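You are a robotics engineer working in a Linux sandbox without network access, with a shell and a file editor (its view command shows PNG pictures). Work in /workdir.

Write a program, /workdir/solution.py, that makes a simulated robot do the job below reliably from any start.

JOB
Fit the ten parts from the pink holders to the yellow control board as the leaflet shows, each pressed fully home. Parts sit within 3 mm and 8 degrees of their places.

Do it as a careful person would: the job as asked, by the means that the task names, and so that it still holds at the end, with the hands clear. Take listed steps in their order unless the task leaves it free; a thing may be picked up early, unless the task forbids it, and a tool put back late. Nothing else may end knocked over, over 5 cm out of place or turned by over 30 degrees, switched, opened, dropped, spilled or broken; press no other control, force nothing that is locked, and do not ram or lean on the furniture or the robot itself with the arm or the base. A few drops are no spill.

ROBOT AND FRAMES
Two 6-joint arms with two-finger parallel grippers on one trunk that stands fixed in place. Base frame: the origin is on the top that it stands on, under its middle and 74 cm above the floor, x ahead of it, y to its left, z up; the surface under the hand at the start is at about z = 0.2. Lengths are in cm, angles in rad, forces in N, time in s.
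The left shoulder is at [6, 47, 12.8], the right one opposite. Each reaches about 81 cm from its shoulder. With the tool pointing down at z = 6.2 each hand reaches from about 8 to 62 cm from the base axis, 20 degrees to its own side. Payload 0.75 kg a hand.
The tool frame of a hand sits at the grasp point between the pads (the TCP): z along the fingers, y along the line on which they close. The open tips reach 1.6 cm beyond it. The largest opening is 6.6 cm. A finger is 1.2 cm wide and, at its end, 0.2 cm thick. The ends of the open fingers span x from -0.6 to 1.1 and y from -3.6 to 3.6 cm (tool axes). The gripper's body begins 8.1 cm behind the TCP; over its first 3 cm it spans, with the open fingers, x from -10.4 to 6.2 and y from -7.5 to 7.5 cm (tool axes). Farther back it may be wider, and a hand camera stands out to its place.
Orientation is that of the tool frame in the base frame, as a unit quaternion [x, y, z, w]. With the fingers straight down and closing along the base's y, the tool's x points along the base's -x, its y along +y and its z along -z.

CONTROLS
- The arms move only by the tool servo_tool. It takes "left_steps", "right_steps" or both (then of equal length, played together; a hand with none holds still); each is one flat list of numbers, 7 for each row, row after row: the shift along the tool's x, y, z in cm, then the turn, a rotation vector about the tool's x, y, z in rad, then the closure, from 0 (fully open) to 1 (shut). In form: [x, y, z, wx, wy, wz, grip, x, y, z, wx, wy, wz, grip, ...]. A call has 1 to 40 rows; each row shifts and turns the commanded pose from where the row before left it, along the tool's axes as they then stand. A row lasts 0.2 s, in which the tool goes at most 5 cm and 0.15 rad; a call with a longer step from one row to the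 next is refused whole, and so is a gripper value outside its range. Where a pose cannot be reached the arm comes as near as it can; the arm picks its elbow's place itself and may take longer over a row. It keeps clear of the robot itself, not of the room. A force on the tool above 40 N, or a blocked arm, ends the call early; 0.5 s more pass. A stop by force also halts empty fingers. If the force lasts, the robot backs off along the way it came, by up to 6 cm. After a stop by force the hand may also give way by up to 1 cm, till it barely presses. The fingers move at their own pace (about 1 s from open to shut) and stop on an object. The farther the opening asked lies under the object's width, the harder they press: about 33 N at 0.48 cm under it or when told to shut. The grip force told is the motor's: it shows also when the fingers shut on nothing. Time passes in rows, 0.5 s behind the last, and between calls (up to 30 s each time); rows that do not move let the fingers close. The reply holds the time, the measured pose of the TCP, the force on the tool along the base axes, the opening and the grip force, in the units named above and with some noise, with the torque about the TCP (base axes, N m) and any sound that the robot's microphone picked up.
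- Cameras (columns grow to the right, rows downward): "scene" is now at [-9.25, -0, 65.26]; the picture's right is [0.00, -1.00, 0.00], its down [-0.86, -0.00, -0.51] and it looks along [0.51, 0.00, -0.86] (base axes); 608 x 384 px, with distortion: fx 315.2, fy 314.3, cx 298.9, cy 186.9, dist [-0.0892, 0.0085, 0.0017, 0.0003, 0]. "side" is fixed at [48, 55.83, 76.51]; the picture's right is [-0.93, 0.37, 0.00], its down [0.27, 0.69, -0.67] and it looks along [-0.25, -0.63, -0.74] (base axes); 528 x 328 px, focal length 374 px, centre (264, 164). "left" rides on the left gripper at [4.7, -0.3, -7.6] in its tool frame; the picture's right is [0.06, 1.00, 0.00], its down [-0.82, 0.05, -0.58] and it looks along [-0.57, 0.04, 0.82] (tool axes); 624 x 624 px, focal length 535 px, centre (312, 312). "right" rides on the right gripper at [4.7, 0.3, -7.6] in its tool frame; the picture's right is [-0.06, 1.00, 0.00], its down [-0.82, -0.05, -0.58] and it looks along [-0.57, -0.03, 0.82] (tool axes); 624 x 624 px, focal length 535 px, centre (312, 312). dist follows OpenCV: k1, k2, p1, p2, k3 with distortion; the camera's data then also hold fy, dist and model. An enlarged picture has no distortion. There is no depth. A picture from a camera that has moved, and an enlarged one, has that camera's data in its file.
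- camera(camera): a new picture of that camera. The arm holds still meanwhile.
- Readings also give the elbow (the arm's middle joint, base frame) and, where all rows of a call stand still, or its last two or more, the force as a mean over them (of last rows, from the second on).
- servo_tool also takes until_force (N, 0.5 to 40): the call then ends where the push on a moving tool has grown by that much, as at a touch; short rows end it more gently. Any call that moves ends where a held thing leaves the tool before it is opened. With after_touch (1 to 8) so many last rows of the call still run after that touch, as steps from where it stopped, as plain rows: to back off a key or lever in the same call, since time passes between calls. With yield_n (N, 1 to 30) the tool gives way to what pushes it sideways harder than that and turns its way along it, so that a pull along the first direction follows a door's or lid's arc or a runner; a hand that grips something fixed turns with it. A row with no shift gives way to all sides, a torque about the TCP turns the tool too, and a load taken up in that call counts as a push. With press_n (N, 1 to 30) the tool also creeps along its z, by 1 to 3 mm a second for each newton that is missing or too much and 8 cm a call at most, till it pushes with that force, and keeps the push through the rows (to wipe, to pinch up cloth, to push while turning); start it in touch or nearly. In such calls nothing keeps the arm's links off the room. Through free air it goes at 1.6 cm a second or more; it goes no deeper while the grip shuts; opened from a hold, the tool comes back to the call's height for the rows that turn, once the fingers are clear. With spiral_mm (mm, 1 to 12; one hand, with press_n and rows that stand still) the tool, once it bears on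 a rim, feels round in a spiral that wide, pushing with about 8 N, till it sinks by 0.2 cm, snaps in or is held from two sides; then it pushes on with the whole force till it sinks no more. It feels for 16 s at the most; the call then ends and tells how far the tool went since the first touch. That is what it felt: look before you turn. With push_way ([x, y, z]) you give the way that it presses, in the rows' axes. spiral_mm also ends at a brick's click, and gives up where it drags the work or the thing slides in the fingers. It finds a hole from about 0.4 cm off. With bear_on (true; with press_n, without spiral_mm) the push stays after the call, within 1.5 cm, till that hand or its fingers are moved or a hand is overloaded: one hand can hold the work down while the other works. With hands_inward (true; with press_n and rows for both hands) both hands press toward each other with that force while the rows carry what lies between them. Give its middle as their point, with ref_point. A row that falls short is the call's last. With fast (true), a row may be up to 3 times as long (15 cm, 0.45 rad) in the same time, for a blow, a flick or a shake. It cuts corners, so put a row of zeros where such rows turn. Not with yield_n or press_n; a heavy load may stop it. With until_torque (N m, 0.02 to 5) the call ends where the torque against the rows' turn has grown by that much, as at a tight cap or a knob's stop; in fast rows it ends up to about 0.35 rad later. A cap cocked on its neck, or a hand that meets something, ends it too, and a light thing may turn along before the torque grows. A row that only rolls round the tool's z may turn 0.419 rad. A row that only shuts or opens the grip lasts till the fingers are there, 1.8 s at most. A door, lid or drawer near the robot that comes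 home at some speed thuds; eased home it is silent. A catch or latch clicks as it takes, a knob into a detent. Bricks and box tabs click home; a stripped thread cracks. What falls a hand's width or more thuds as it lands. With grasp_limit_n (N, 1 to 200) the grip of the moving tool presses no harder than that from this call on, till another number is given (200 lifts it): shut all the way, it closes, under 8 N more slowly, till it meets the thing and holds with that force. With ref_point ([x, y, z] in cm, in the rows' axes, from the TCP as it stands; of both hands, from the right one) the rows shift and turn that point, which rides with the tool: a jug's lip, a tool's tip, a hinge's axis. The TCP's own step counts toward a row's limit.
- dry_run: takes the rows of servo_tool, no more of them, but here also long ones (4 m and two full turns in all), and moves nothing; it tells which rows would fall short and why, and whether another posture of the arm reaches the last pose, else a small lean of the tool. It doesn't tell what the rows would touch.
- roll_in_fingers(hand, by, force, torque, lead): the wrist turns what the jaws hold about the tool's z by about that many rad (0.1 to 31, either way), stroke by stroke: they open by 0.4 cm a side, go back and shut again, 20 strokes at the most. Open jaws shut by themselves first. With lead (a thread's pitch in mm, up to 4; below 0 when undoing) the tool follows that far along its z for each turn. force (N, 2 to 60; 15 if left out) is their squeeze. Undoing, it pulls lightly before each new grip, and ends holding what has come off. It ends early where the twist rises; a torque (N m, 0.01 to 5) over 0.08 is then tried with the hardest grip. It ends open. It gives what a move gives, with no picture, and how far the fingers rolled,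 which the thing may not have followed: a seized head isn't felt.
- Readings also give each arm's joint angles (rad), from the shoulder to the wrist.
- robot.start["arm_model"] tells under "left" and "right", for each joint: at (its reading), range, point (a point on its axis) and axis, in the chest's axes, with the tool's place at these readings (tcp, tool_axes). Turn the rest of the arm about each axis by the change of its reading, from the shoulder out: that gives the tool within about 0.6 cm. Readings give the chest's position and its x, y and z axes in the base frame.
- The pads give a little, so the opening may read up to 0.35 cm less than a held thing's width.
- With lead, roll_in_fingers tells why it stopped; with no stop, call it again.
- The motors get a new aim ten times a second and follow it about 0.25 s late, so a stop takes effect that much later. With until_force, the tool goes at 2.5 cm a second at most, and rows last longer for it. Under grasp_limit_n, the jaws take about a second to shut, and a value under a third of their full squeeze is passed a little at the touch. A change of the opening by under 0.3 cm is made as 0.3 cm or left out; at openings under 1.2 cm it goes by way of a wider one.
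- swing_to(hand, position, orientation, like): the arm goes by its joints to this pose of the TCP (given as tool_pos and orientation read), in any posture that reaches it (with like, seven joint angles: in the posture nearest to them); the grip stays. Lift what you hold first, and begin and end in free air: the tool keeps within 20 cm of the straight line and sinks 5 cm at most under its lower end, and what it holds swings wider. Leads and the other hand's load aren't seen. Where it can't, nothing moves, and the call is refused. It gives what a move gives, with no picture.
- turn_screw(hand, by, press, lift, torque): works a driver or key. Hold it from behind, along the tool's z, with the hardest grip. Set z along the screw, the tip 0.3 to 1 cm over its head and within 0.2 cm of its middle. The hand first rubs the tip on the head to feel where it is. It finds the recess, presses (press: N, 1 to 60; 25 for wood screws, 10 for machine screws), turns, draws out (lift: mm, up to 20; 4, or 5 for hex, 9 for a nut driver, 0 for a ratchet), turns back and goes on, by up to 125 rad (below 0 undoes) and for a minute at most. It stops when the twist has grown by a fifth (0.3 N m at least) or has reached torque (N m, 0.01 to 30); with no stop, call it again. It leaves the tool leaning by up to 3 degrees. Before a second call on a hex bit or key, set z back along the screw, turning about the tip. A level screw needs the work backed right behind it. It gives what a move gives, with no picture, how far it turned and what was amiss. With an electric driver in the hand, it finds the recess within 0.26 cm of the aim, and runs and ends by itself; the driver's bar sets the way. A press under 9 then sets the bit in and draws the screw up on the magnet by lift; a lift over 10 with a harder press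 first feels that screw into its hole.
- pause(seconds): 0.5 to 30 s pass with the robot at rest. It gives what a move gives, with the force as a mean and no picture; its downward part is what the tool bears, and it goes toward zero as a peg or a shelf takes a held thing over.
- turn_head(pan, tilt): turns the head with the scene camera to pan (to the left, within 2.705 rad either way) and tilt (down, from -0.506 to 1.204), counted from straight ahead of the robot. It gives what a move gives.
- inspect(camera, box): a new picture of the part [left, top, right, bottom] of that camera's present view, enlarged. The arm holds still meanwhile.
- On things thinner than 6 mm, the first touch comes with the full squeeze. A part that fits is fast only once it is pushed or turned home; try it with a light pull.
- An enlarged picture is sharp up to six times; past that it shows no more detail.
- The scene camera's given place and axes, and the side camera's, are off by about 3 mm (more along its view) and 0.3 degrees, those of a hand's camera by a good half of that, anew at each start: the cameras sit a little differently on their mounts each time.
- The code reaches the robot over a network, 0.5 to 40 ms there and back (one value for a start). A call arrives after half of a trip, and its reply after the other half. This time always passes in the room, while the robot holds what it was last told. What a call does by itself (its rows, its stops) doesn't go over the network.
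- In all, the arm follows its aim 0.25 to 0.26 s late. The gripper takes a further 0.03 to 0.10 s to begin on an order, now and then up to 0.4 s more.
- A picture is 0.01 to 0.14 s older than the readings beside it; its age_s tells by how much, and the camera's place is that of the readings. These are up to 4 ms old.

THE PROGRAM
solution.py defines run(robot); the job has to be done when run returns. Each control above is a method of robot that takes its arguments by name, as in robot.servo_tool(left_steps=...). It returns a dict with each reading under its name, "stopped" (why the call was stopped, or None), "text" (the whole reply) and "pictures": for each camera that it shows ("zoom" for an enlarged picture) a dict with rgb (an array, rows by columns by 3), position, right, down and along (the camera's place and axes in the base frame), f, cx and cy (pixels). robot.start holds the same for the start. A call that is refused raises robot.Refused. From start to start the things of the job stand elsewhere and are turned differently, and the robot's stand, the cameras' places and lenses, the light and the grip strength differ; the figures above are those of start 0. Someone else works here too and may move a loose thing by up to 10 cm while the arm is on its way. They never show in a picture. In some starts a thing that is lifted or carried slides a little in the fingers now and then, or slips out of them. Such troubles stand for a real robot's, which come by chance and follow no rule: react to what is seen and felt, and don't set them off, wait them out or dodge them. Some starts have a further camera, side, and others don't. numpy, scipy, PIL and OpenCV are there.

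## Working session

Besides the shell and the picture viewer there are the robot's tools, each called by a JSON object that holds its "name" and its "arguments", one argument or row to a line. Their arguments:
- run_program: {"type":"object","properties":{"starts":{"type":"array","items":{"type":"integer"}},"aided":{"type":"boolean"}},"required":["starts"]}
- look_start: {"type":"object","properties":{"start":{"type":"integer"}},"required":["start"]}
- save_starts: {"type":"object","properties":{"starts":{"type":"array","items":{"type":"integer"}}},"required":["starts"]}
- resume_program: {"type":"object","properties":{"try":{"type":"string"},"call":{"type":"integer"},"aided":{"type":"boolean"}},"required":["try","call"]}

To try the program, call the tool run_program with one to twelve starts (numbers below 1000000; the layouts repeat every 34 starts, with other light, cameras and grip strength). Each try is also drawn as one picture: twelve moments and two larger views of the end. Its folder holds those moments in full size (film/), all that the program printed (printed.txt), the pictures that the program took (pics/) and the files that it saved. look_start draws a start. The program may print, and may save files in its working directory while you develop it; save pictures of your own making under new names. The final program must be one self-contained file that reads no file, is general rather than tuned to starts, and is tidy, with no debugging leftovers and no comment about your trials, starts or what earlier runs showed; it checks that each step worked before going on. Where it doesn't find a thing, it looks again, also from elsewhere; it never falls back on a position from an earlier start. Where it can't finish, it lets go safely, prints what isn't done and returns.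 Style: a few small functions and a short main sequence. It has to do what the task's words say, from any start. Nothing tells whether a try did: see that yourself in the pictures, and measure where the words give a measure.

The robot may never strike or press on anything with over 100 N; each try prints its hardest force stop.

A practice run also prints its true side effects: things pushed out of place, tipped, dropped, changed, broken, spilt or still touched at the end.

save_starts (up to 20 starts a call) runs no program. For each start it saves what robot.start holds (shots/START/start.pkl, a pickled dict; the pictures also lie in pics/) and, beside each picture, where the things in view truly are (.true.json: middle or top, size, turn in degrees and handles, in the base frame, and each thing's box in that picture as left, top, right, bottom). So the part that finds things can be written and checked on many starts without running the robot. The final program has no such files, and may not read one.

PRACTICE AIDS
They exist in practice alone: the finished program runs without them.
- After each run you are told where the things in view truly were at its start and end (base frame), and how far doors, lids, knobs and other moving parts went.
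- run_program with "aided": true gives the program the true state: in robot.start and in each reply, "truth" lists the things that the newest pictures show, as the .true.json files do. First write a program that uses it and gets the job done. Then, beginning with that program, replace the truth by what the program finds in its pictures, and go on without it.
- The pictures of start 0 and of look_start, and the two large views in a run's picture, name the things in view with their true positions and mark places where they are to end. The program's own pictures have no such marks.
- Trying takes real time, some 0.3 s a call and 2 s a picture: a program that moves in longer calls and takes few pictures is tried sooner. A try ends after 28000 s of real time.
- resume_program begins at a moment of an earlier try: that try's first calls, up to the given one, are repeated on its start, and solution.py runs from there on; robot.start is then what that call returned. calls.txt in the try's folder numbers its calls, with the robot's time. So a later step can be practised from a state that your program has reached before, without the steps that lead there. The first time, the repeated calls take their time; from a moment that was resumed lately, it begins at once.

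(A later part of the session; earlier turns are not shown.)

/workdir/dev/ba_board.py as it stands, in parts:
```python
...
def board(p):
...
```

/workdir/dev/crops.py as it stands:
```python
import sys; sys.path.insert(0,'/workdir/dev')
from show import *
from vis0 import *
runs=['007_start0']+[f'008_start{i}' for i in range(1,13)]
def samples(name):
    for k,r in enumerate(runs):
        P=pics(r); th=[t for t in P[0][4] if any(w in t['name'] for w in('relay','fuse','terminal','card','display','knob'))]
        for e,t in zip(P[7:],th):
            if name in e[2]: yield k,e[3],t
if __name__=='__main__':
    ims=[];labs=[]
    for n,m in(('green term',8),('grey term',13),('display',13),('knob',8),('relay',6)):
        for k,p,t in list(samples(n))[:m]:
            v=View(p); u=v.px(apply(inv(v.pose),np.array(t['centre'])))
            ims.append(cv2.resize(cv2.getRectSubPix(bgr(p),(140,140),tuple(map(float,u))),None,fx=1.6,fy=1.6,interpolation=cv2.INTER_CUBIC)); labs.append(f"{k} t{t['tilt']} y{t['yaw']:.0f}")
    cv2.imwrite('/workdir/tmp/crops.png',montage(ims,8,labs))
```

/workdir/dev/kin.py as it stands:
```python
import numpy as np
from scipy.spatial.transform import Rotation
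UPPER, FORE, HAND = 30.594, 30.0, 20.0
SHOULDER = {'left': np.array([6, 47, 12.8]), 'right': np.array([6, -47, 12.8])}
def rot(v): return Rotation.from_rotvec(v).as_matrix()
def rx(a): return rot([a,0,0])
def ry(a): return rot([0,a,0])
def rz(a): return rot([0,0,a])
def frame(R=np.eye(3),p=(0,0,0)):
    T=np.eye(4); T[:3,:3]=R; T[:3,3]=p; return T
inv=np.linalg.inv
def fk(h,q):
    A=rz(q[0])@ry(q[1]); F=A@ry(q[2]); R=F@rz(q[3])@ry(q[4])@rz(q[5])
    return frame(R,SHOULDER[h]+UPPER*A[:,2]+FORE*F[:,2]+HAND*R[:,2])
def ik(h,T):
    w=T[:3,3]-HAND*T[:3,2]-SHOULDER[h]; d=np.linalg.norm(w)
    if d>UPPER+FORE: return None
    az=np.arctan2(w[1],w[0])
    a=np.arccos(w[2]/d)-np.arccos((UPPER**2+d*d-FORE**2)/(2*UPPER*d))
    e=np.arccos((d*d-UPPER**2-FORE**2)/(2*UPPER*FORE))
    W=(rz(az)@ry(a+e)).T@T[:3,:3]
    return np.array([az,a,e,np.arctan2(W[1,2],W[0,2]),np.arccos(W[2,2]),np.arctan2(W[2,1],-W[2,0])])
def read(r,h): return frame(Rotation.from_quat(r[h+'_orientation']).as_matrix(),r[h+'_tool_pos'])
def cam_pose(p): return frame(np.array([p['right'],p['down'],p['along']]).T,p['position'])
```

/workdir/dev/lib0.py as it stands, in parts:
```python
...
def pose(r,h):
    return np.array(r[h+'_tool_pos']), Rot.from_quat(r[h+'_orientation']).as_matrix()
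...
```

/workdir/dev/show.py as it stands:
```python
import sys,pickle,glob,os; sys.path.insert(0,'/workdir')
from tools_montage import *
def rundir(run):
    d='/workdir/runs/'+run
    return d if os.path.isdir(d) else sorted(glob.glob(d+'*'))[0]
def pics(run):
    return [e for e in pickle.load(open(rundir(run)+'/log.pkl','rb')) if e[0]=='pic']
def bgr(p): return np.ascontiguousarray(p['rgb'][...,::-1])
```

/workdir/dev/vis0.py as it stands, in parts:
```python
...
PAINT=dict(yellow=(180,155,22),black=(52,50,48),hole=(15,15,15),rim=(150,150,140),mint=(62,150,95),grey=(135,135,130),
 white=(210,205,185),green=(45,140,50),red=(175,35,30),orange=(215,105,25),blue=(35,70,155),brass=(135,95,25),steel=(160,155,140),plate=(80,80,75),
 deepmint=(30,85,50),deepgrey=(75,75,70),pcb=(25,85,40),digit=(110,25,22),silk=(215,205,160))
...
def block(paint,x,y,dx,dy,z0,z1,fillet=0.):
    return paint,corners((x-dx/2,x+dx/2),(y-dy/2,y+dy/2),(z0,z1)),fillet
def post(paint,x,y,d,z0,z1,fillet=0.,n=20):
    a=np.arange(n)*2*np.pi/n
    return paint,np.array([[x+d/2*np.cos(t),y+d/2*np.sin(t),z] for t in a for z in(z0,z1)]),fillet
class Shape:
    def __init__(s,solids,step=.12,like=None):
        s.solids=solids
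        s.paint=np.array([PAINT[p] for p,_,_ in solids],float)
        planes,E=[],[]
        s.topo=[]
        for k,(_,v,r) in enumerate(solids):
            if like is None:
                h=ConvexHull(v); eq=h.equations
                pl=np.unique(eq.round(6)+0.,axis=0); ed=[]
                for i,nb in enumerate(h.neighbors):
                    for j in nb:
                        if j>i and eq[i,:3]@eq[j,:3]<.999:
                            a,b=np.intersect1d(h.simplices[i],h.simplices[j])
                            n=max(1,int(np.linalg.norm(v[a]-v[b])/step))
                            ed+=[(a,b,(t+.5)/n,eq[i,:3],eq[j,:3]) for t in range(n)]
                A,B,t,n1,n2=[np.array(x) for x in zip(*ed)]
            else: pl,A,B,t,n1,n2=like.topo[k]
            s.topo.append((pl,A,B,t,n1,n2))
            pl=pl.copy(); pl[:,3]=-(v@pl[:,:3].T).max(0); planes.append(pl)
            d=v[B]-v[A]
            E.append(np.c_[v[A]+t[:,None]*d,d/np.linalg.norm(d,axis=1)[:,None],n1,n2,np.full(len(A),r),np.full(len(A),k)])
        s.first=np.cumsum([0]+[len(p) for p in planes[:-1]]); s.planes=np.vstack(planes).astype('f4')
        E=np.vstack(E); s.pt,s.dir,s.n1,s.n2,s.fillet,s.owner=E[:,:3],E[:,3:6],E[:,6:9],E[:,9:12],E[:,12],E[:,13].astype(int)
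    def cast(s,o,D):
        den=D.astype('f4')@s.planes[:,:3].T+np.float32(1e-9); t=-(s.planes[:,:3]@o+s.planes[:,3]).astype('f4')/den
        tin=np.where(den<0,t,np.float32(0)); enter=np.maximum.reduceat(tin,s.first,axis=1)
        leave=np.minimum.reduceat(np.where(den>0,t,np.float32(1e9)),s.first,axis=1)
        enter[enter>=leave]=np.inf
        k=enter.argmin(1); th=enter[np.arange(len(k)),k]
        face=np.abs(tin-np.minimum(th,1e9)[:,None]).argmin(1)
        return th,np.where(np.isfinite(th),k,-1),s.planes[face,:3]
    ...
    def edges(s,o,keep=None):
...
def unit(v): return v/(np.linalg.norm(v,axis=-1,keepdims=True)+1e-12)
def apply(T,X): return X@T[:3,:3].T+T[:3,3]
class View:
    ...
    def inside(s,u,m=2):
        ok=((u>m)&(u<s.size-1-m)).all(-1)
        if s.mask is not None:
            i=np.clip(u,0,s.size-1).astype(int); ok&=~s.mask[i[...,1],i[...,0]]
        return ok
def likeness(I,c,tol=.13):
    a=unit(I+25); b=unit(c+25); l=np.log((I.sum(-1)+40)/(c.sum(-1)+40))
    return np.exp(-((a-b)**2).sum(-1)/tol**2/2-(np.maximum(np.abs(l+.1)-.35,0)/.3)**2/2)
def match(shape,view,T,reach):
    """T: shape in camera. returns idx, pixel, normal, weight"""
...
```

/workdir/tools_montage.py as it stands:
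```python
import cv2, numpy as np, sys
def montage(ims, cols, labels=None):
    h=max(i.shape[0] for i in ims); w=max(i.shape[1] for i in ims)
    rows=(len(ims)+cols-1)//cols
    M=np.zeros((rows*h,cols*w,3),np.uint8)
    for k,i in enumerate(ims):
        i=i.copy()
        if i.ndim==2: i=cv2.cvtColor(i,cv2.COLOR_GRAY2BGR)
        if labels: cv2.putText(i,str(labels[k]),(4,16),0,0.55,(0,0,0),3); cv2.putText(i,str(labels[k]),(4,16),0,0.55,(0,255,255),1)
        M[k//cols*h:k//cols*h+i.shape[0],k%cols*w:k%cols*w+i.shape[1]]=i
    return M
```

View /workdir/tmp/crops.png

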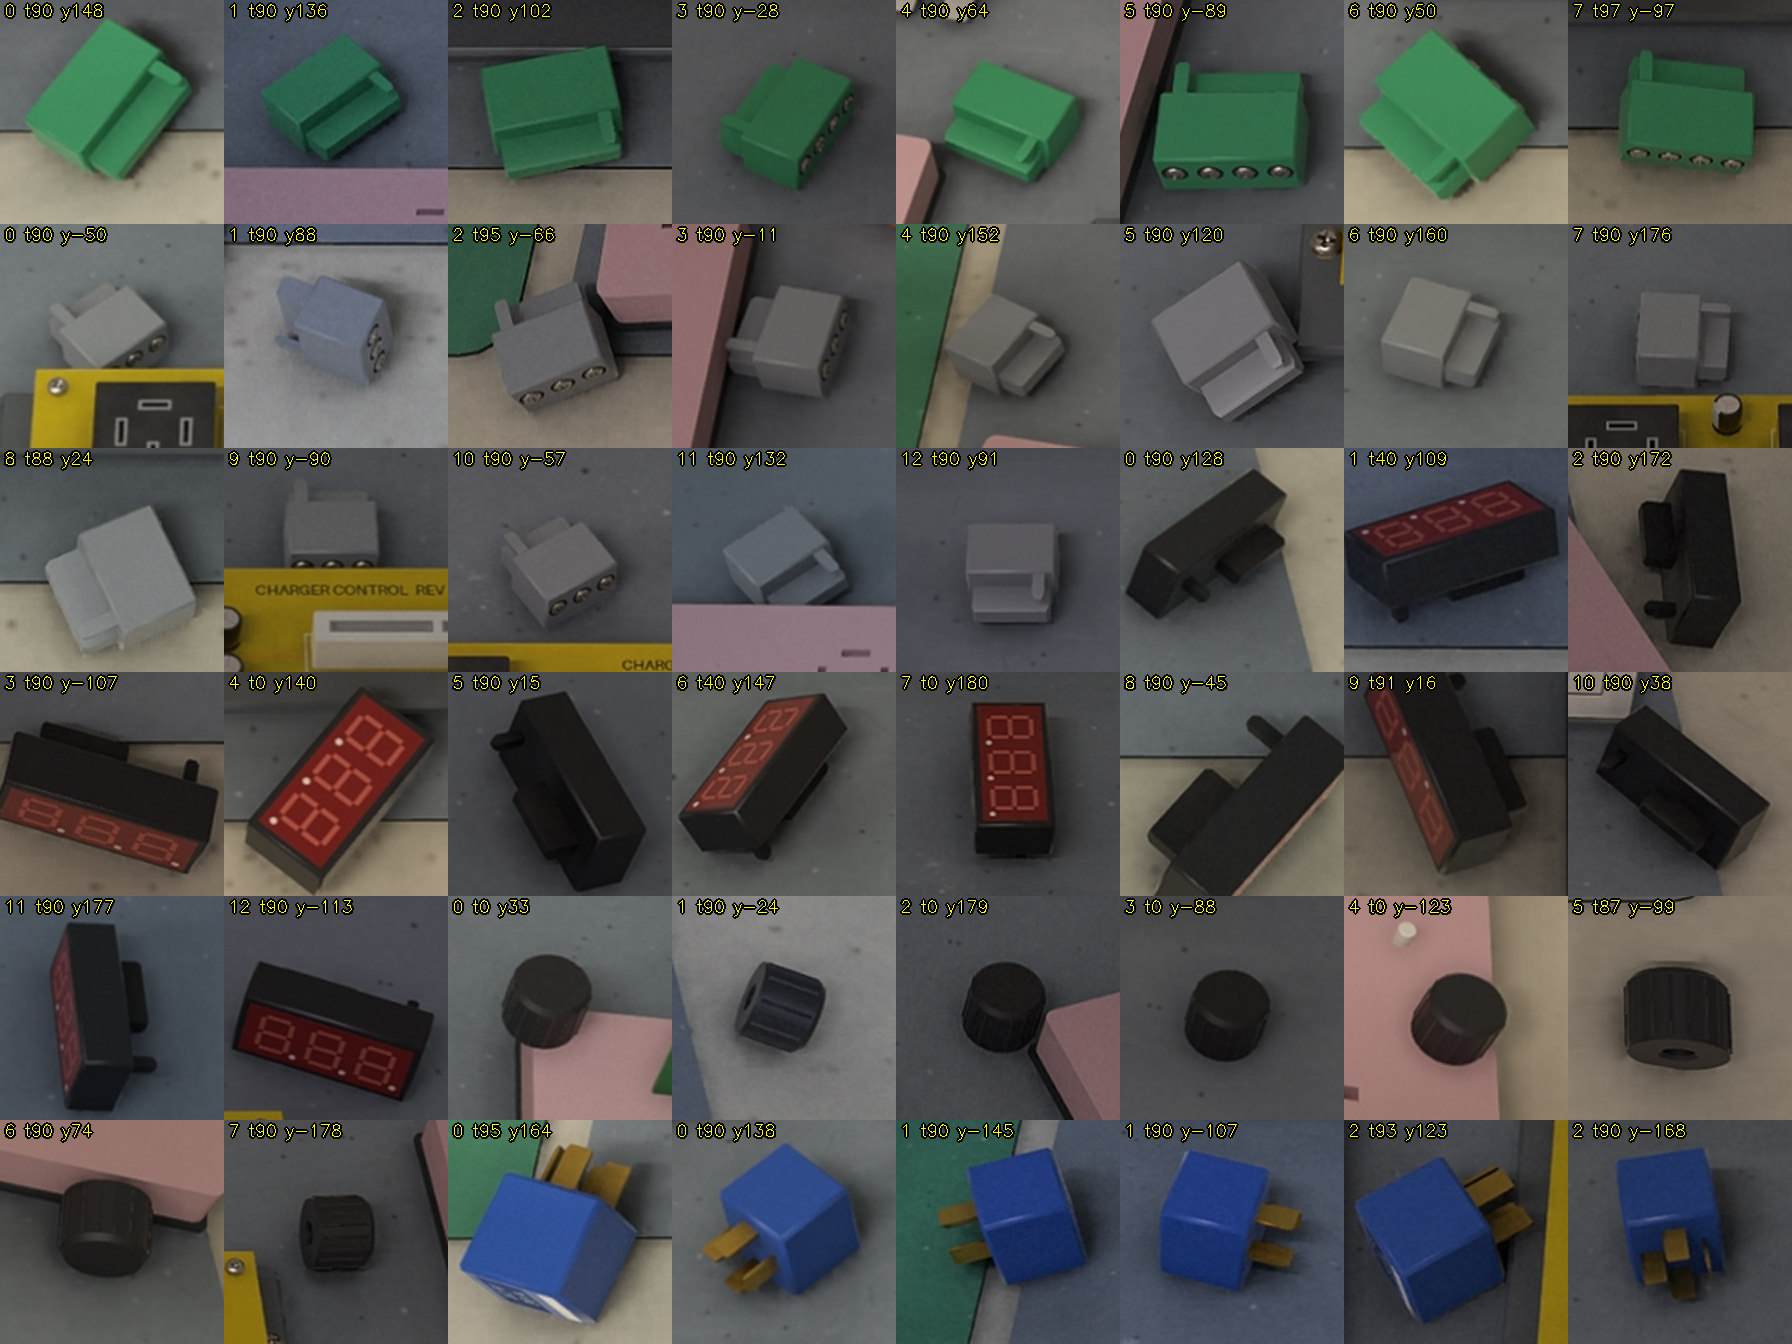

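```bash
cd /workdir
cat > dev/parts0.py <<'E'
import sys; sys.path.insert(0,'/workdir/dev')
from vis0 import *
PAINT.update(screw=(110,100,85),knob=(40,40,38),case=(38,38,36))
def fuse(c): return lambda p:[block(c,0,0,p['t'],p['w'],0,p['h']-.1,p['r']),block(c,0,0,p['ct'],p['cw'],p['ch'],p['h'],p['r'])]+[block('steel',0,s*.82,.08,p['bw'],-p['l'],0) for s in(1,-1)]
def relay(p): return [block('blue',0,0,p['w'],p['w'],0,p['h'],p['r']),block('brass',.8,0,.08,p['bw'],-p['l'],0)]+[block('brass',x,y,p['bw'],.08,-p['l'],0) for x,y in((0,.8),(0,-.8),(-.7,0))]+[block('white',p['lx'],0,p['lw'],p['ll'],p['h']-.01,p['h']+.003)]
def plug(c,n): return lambda p:[block(c,0,0,p['t'],p['w'],0,p['h'],p['r']),block(c,-.15,0,p['tt'],p['tw'],-p['l'],0,p['r2']),block(c,.52,p['ky'],p['kt'],p['kw'],-p['kl'],0,p['r2'])]+[post('screw',p['sx'],(i-(n-1)/2)*p['sp'],p['sd'],p['h']-.01,p['h']+.04,n=8) for i in range(n)]
def display(p): return [block('case',0,0,p['t'],p['w'],0,p['h'],p['r']),block('case',0,.7,p['tt'],p['tw'],-p['l'],0,p['r2']),block('case',.3,-1.7,p['kw'],p['kw'],-p['kl'],0,p['r2']),block('digit',0,0,p['dt'],p['dw'],p['h']-.01,p['h']+.003)]
def knob(p): return [post('knob',0,0,p['d'],0,p['h'],p['r']),post('hole',0,0,p['hd'],-.003,.01,n=10)]
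FP=dict(t=.8,w=2.8,h=2.2,ct=.9,cw=2.9,ch=1.9,bw=.8,l=1.2,r=.06)
PP=dict(t=1.4,w=3.0,h=1.6,r=.05,tt=.54,tw=2.7,l=.8,r2=.04,ky=1.125,kt=.17,kw=.3,kl=.8,sx=0,sp=.75,sd=.5)
MODELS={'green blade':(fuse('green'),dict(FP)),'red blade':(fuse('red'),dict(FP)),'orange':(fuse('orange'),dict(FP)),
 'relay':(relay,dict(w=2.6,h=2.5,r=.08,bw=.62,l=1.1,lx=-.95,lw=.3,ll=2.2)),
 'green term':(plug('mint',4),dict(PP)),'grey term':(plug('grey',3),dict(PP,w=2.25,tw=1.96,ky=.745)),
 'display':(display,dict(t=2.2,w=4.6,h=1.3,r=.05,tt=.44,tw=2.,l=.8,r2=.04,kw=.28,kl=.8,dt=1.9,dw=4.3)),
 'knob':(knob,dict(d=2.0,h=1.6,r=.08,hd=.65))}
def verts(shape): return np.vstack([v for _,v,_ in shape.solids])
def up_to(n):
    n=unit(np.array(n,float)); a=np.cross(n,[0,0,1]); 
    return rot(unit(a)*np.arccos(np.clip(n[2],-1,1))) if np.linalg.norm(a)>1e-6 else rx(np.pi*(n[2]<0))
SIDES=[(1,0,0),(-1,0,0),(0,1,0),(0,-1,0)]; ENDS=[(0,0,1),(0,0,-1)]
UPS={'relay':SIDES+ENDS,'green term':SIDES+ENDS,'grey term':SIDES+ENDS,'display':SIDES[:2]+ENDS+[(.64,0,.77),(-.64,0,.77)],'knob':SIDES[:1]+ENDS}
class Maps:
    """evidence maps of one view around a place"""
    def __init__(s,view,shape,place,radius,res=16):
        C=apply(inv(view.pose),place); s.k=res*C[2]/view.f; s.res=res; s.view=view
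        s.half=int((radius+3.6)*res); n=2*s.half+1
        s.o=view.px(C)-s.half/s.k
        uu=np.dstack(np.meshgrid(np.arange(n),np.arange(n)))/s.k+s.o
        img=cv2.GaussianBlur(view.img,(0,0),max(.3,.45/s.k)); I=cv2.remap(img,*uu.astype('f4').transpose(2,0,1),cv2.INTER_LINEAR,borderMode=cv2.BORDER_REPLICATE)
        ok=view.inside(uu)
        g=np.log(I+20); gx,gy=cv2.Sobel(g,-1,1,0)/8,cv2.Sobel(g,-1,0,1)/8
        a,b,c=(gx*gx).mean(2),(gy*gy).mean(2),(gx*gy).mean(2)
        mag=np.sqrt(a+b); th=np.arctan2(2*c,a-b)/2; sat=mag**2/(mag**2+.022**2)
        s.edge=np.array([cv2.GaussianBlur(cv2.dilate((sat*np.cos(th-k*np.pi/8)**8).astype('f4'),np.ones((3,3))),(0,0),.8) for k in range(8)])
        s.edge=(s.edge-.5*s.edge.mean(0)-.25)*ok
        back=cv2.medianBlur(np.clip(I,0,255).astype('u1'),int(res*3)*2+1).astype('f4')
        plain=np.exp(-(np.log((I+20)/(back+20))**2).mean(2)/.08**2)
        s.area=np.array([(2*likeness(I,c)*(1-plain)-1)*ok for c in shape.paint],'f4'); s.I=I
    def px(s,X): return (s.view.px(apply(inv(s.view.pose),X))-s.o)*s.k
    def score(s,shape,T,shifts):
        o=apply(inv(T),s.view.pose[:3,3]); idx=shape.edges(o)[0]
        u=s.px(apply(T,shape.pt[idx])); t=s.px(apply(T,shape.pt[idx]+.01*shape.dir[idx]))-u
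        b=np.round((np.arctan2(t[:,1],t[:,0])+np.pi/2)/np.pi*8).astype(int)%8; ln=np.linalg.norm(t,axis=1)/.01/s.res*shape.step
        lo,hi=u.min(0),u.max(0); g=np.dstack(np.meshgrid(np.arange(int(lo[0]),hi[0],3),np.arange(int(lo[1]),hi[1],3))).reshape(-1,2)
        D=np.c_[(g/s.k+s.o-s.view.c)/s.view.f,np.ones(len(g))]@(inv(T)@s.view.pose)[:3,:3].T
        k=shape.cast(o,unit(D))[1]; g=g[k>=0].astype(int); k=k[k>=0]
        n=s.edge.shape[1]; d=shifts@[1,n]; u=np.round(u).astype(int)
        e=s.edge.ravel().take((b*n*n+u@[1,n])[:,None]+d,mode='clip'); a=s.area.ravel().take((k*n*n+g@[1,n])[:,None]+d,mode='clip')
        return ln@e+a.sum(0)*(3/s.res)**2
def resting(shape,R,xy,floor):
    V=verts(shape)@R.T; mid=R@((verts(shape).min(0)+verts(shape).max(0))/2)
    return frame(R,[xy[0]-mid[0],xy[1]-mid[1],floor-V[:,2].min()])
def search(shape,ups,view,place,radius,floor=.2,keep=8):
    m=Maps(view,shape,place,radius); r=np.arange(-int(radius*m.res),radius*m.res,2).astype(int)
    shifts=np.dstack(np.meshgrid(r,r)).reshape(-1,2); found=[]
    for up in ups:
        row=[]
        for yaw in np.arange(0,6.28,np.pi/15):
            T=resting(shape,rz(yaw)@up_to(up),place,floor); sc=m.score(shape,T,shifts); j=sc.argmax()
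            u=(m.px(T[:3,3])+shifts[j])/m.k+m.o; d=view.pose[:3,:3]@np.r_[(u-view.c)/view.f,1]
            T[:3,3]=view.pose[:3,3]+d*(T[2,3]-view.pose[2,3])/d[2]; row.append((sc[j],T))
        found+=[row[i] for i in range(len(row)) if row[i][0]>=max(row[i-1][0],row[(i+1)%len(row)][0])]
    found.sort(key=lambda x:-x[0]); out=[]
    for sc,T in found[:keep]:
        T2=refine2(shape,[view],T,(6,4,3,2)); out.append((evidence(shape,view,m,T2),sc,T2))
    return sorted(out,key=lambda x:-x[0])
def evidence(shape,view,m,T):
    Tc=inv(view.pose)@T; idx,X,q,n,w=match(shape,view,Tc,3); u=view.px(apply(Tc,X)); e=((q-u)*n).sum(1)
    ln=np.linalg.norm(view.px(apply(Tc,X+.01*shape.dir[idx]))-u,axis=1)/.01*Tc[2,3]/view.f*shape.step
    return ln@(w*np.exp(-e*e/2)-.15)*1.5+m.score(shape,T,np.zeros((1,2),int))[0]*.5
def refine2(shape,views,T0,reaches,sig=(1,1,.1,.15,.15,.3)):
    """prior (world axes) around T0"""
    T=T0; W=np.diag(1/np.array(sig)**2)*2
    for reach in reaches:
        M=[(v,match(shape,v,inv(v.pose)@T,reach)) for v in views]
        for it in range(3):
            H=W.copy(); b=W@np.r_[T0[:3,3]-T[:3,3],Rotation.from_matrix(T0[:3,:3]@T[:3,:3].T).as_rotvec()]
            for v,(idx,X,q,n,w) in M:
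                C=apply(inv(v.pose)@T,X); e=((q-v.px(C))*n).sum(1)
                a=np.c_[n,-(n*C[:,:2]).sum(1)/C[:,2]]*(v.f/C[:,2:])@v.pose[:3,:3].T
                J=np.c_[a,np.cross(X@T[:3,:3].T,a)]; ww=w/(1+(e/(reach/3))**2)
                H+=J.T@(J*ww[:,None]); b+=J.T@(ww*e)
            d=np.linalg.solve(H,b); T=frame(rot(d[3:])@T[:3,:3],T[:3,3]+d[:3])
    return T
E
sed -i 's/        s.solids=solids/        s.solids=solids; s.step=step/' dev/vis0.py
cat > dev/t_search.py <<'E'
import os; os.environ['OMP_NUM_THREADS']=os.environ['OPENBLAS_NUM_THREADS']='1'
from parts0 import *
from crops import samples
from show import *
import time
res={}
for name in sys.argv[1:]:
    make,p=MODELS[name]; sh=Shape(make(p),step=.12); res[name]=[]; line=[]; t0=time.time()
    for k,pic,t in samples(name):
        v=View(pic); c=np.array(t['centre']); out=search(sh,UPS.get(name,SIDES[:1]),v,c+[.5,-.4,0],1.5,2.0 if c[2]>2.5 else .2)
        T=out[0][2]; yaw=np.degrees(np.arctan2(-T[1,1],-T[0,1])); tilt=np.degrees(np.arccos(T[2,2]))
        ang=lambda A,B:np.degrees(Rotation.from_matrix(A[:3,:3].T@B[:3,:3]).magnitude())
        second=[o[0] for o in out if ang(o[2],T)>30]
        line.append(f"{k}:{out[0][0]:.0f}/{second[0] if second else 0:.0f} dy{(yaw-t['yaw']+180)%360-180:.0f} t{tilt:.0f}/{t['tilt']}")
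        res[name].append((k,pic,t,T))
    print(name,f'{(time.time()-t0)/len(line):.1f}s',' | '.join(line),flush=True)
    pickle.dump(res[name],open(f'/workdir/tmp/s_{name}.pkl','wb'))
E
cd dev; (python3 t_search.py 'green blade' relay 'grey term' 'red blade' > ../tmp/o1.txt 2>&1 &  python3 t_search.py  orange 'green term' display knob > ../tmp/o2.txt 2>&1; wait); cat ../tmp/o1.txt ../tmp/o2.txt
```

```text
green blade 0.2s 0:12/2 dy2 t87/88 | 1:9/-0 dy0 t89/88 | 2:2/-1 dy0 t95/95 | 3:8/1 dy-1 t85/88 | 4:17/5 dy-0 t89/88 | 5:15/3 dy-1 t89/88 | 6:13/6 dy0 t89/88 | 7:17/5 dy-1 t92/88 | 8:11/-0 dy1 t88/88 | 9:9/4 dy1 t89/87 | 10:10/4 dy-1 t86/88 | 11:8/3 dy-0 t85/87 | 12:12/0 dy0 t91/88
relay 0.6s 0:10/8 dy-20 t96/95 | 0:9/8 dy68 t90/90 | 1:13/13 dy33 t91/90 | 1:13/13 dy86 t90/90 | 2:9/8 dy27 t94/93 | 2:7/5 dy-89 t90/90 | 3:8/4 dy-144 t91/90 | 3:5/3 dy-171 t90/90 | 4:2/1 dy160 t96/75 | 4:9/6 dy2 t90/90 | 5:10/7 dy138 t91/90 | 5:13/11 dy-6 t89/90 | 6:11/3 dy5 t91/90 | 6:9/8 dy78 t90/90 | 7:8/4 dy125 t91/90 | 7:2/1 dy10 t88/90 | 8:10/7 dy175 t90/90 | 8:8/6 dy-118 t91/90 | 9:9/7 dy-3 t95/94 | 9:12/8 dy-130 t91/90 | 10:9/8 dy20 t89/90 | 10:6/6 dy112 t91/90 | 11:11/11 dy115 t90/90 | 11:13/10 dy-157 t93/90 | 12:6/5 dy159 t93/90 | 12:9/8 dy-26 t89/90
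grey term 0.5s 0:5/4 dy0 t92/90 | 1:5/4 dy-89 t90/90 | 2:8/8 dy-179 t94/95 | 3:9/6 dy-0 t93/90 | 4:13/8 dy1 t86/90 | 5:13/10 dy3 t87/90 | 6:11/10 dy3 t86/90 | 7:9/7 dy-0 t90/90 | 8:8/6 dy-1 t87/88 | 9:3/3 dy90 t94/90 | 10:9/7 dy0 t93/90 | 11:7/6 dy1 t87/90 | 12:11/6 dy-0 t84/90
red blade 0.2s 0:14/3 dy-0 t89/88 | 1:13/2 dy-1 t90/88 | 2:11/2 dy-1 t90/88 | 3:13/1 dy1 t88/88 | 4:14/7 dy0 t90/88 | 5:19/5 dy1 t89/88 | 6:10/7 dy1 t86/88 | 7:16/4 dy0 t89/88 | 8:11/1 dy-1 t86/88 | 9:16/4 dy0 t88/88 | 10:12/1 dy-1 t85/88 | 11:9/2 dy-0 t97/95 | 12:-2/-3 dy-4 t84/73
orange 0.2s 0:16/5 dy0 t89/88 | 1:12/7 dy-0 t94/92 | 2:18/3 dy0 t97/95 | 3:14/8 dy-2 t86/88 | 4:13/1 dy0 t87/88 | 5:14/5 dy-0 t89/88 | 6:13/9 dy0 t87/88 | 7:17/6 dy0 t88/84 | 8:16/5 dy-0 t89/88 | 9:15/5 dy-1 t91/88 | 10:20/9 dy1 t90/88 | 11:12/5 dy0 t87/88 | 12:16/3 dy-0 t90/88
green term 0.5s 0:20/14 dy2 t86/90 | 1:13/9 dy1 t85/90 | 2:15/12 dy-0 t85/90 | 3:9/7 dy1 t92/90 | 4:19/15 dy-1 t85/90 | 5:15/13 dy-0 t93/90 | 6:14/10 dy2 t92/90 | 7:11/11 dy-0 t98/97 | 8:13/12 dy0 t93/90 | 9:13/11 dy1 t86/90 | 10:16/13 dy0 t87/90 | 11:11/8 dy1 t92/90 | 12:8/6 dy0 t92/90
display 0.6s 0:19/14 dy1 t91/90 | 1:12/10 dy1 t41/40 | 2:19/15 dy-0 t89/90 | 3:12/10 dy-2 t90/90 | 4:21/21 dy179 t5/0 | 5:13/11 dy1 t92/90 | 6:12/12 dy-179 t41/40 | 7:16/16 dy179 t2/0 | 8:15/6 dy-0 t89/90 | 9:12/11 dy1 t92/91 | 10:22/19 dy1 t89/90 | 11:13/11 dy-1 t92/90 | 12:19/18 dy180 t93/90
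knob 0.2s 0:8/8 dy-163 t3/0 | 1:10/9 dy0 t90/90 | 2:6/6 dy56 t3/0 | 3:6/6 dy-127 t2/0 | 4:8/8 dy-19 t3/0 | 5:8/8 dy179 t87/87 | 6:5/5 dy179 t86/90 | 7:6/5 dy-179 t90/90 | 8:7/7 dy-57 t2/0 | 9:6/6 dy-41 t3/0 | 10:6/6 dy126 t2/0 | 11:6/6 dy-155 t2/0 | 12:6/6 dy83 t2/0
```

```bash
cd /workdir; ls -la . dev runs | head -100; wc -l dev/*.py
```

```text
.:
total 48
drwxr-xr-x  8 agent agent 4096 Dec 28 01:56 .
drwxr-xr-x 22 root  root  4096 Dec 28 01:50 ..
drwxr-xr-x  3 agent agent 4096 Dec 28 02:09 dev
drwxr-xr-x  2 agent agent 4096 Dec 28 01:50 pics
drwxr-xr-x 20 agent agent 4096 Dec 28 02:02 runs
drwxr-xr-x 36 agent agent 4096 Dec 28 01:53 shots
-rw-r--r--  1 agent agent 1659 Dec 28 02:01 solution.py
drwxr-xr-x  3 agent agent 4096 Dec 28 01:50 start0
drwxr-xr-x  2 agent agent 4096 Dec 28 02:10 tmp
-rw-r--r--  1 agent agent  536 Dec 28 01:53 tools_montage.py

dev:
total 56
drwxr-xr-x 3 agent agent 4096 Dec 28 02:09 .
drwxr-xr-x 8 agent agent 4096 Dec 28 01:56 ..
drwxr-xr-x 2 agent agent 4096 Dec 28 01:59 __pycache__
-rw-r--r-- 1 agent agent 4669 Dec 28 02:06 ba_board.py
-rw-r--r-- 1 agent agent  899 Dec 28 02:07 crops.py
-rw-r--r-- 1 agent agent 1168 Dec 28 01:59 kin.py
-rw-r--r-- 1 agent agent 3109 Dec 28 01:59 lib0.py
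-rw-r--r-- 1 agent agent 6558 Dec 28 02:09 parts0.py
-rw-r--r-- 1 agent agent  356 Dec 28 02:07 show.py
-rw-r--r-- 1 agent agent 1009 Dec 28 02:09 t_search.py
-rw-r--r-- 1 agent agent 7702 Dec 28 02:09 vis0.py

runs:
total 80
drwxr-xr-x 20 agent agent 4096 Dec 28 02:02 .
drwxr-xr-x  8 agent agent 4096 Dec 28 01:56 ..
drwxr-xr-x  3 agent agent 4096 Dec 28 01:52 002_start1
drwxr-xr-x  4 agent agent 4096 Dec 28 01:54 004_start0
drwxr-xr-x  4 agent agent 4096 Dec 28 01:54 005_start0
drwxr-xr-x  4 agent agent 4096 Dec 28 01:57 006_start0
drwxr-xr-x  4 agent agent 4096 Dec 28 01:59 007_start0
drwxr-xr-x  4 agent agent 4096 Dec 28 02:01 008_start1
drwxr-xr-x  4 agent agent 4096 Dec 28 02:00 008_start10
drwxr-xr-x  4 agent agent 4096 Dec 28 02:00 008_start11
drwxr-xr-x  4 agent agent 4096 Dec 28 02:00 008_start12
drwxr-xr-x  4 agent agent 4096 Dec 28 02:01 008_start2
drwxr-xr-x  4 agent agent 4096 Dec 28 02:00 008_start3
drwxr-xr-x  4 agent agent 4096 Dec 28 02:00 008_start4
drwxr-xr-x  4 agent agent 4096 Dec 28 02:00 008_start5
drwxr-xr-x  4 agent agent 4096 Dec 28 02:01 008_start6
drwxr-xr-x  4 agent agent 4096 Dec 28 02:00 008_start7
drwxr-xr-x  4 agent agent 4096 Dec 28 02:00 008_start8
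drwxr-xr-x  4 agent agent 4096 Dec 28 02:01 008_start9
drwxr-xr-x  4 agent agent 4096 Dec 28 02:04 009_start0
   73 dev/ba_board.py
   16 dev/crops.py
   24 dev/kin.py
   63 dev/lib0.py
   84 dev/parts0.py
    8 dev/show.py
   17 dev/t_search.py
  133 dev/vis0.py
  418 total
```

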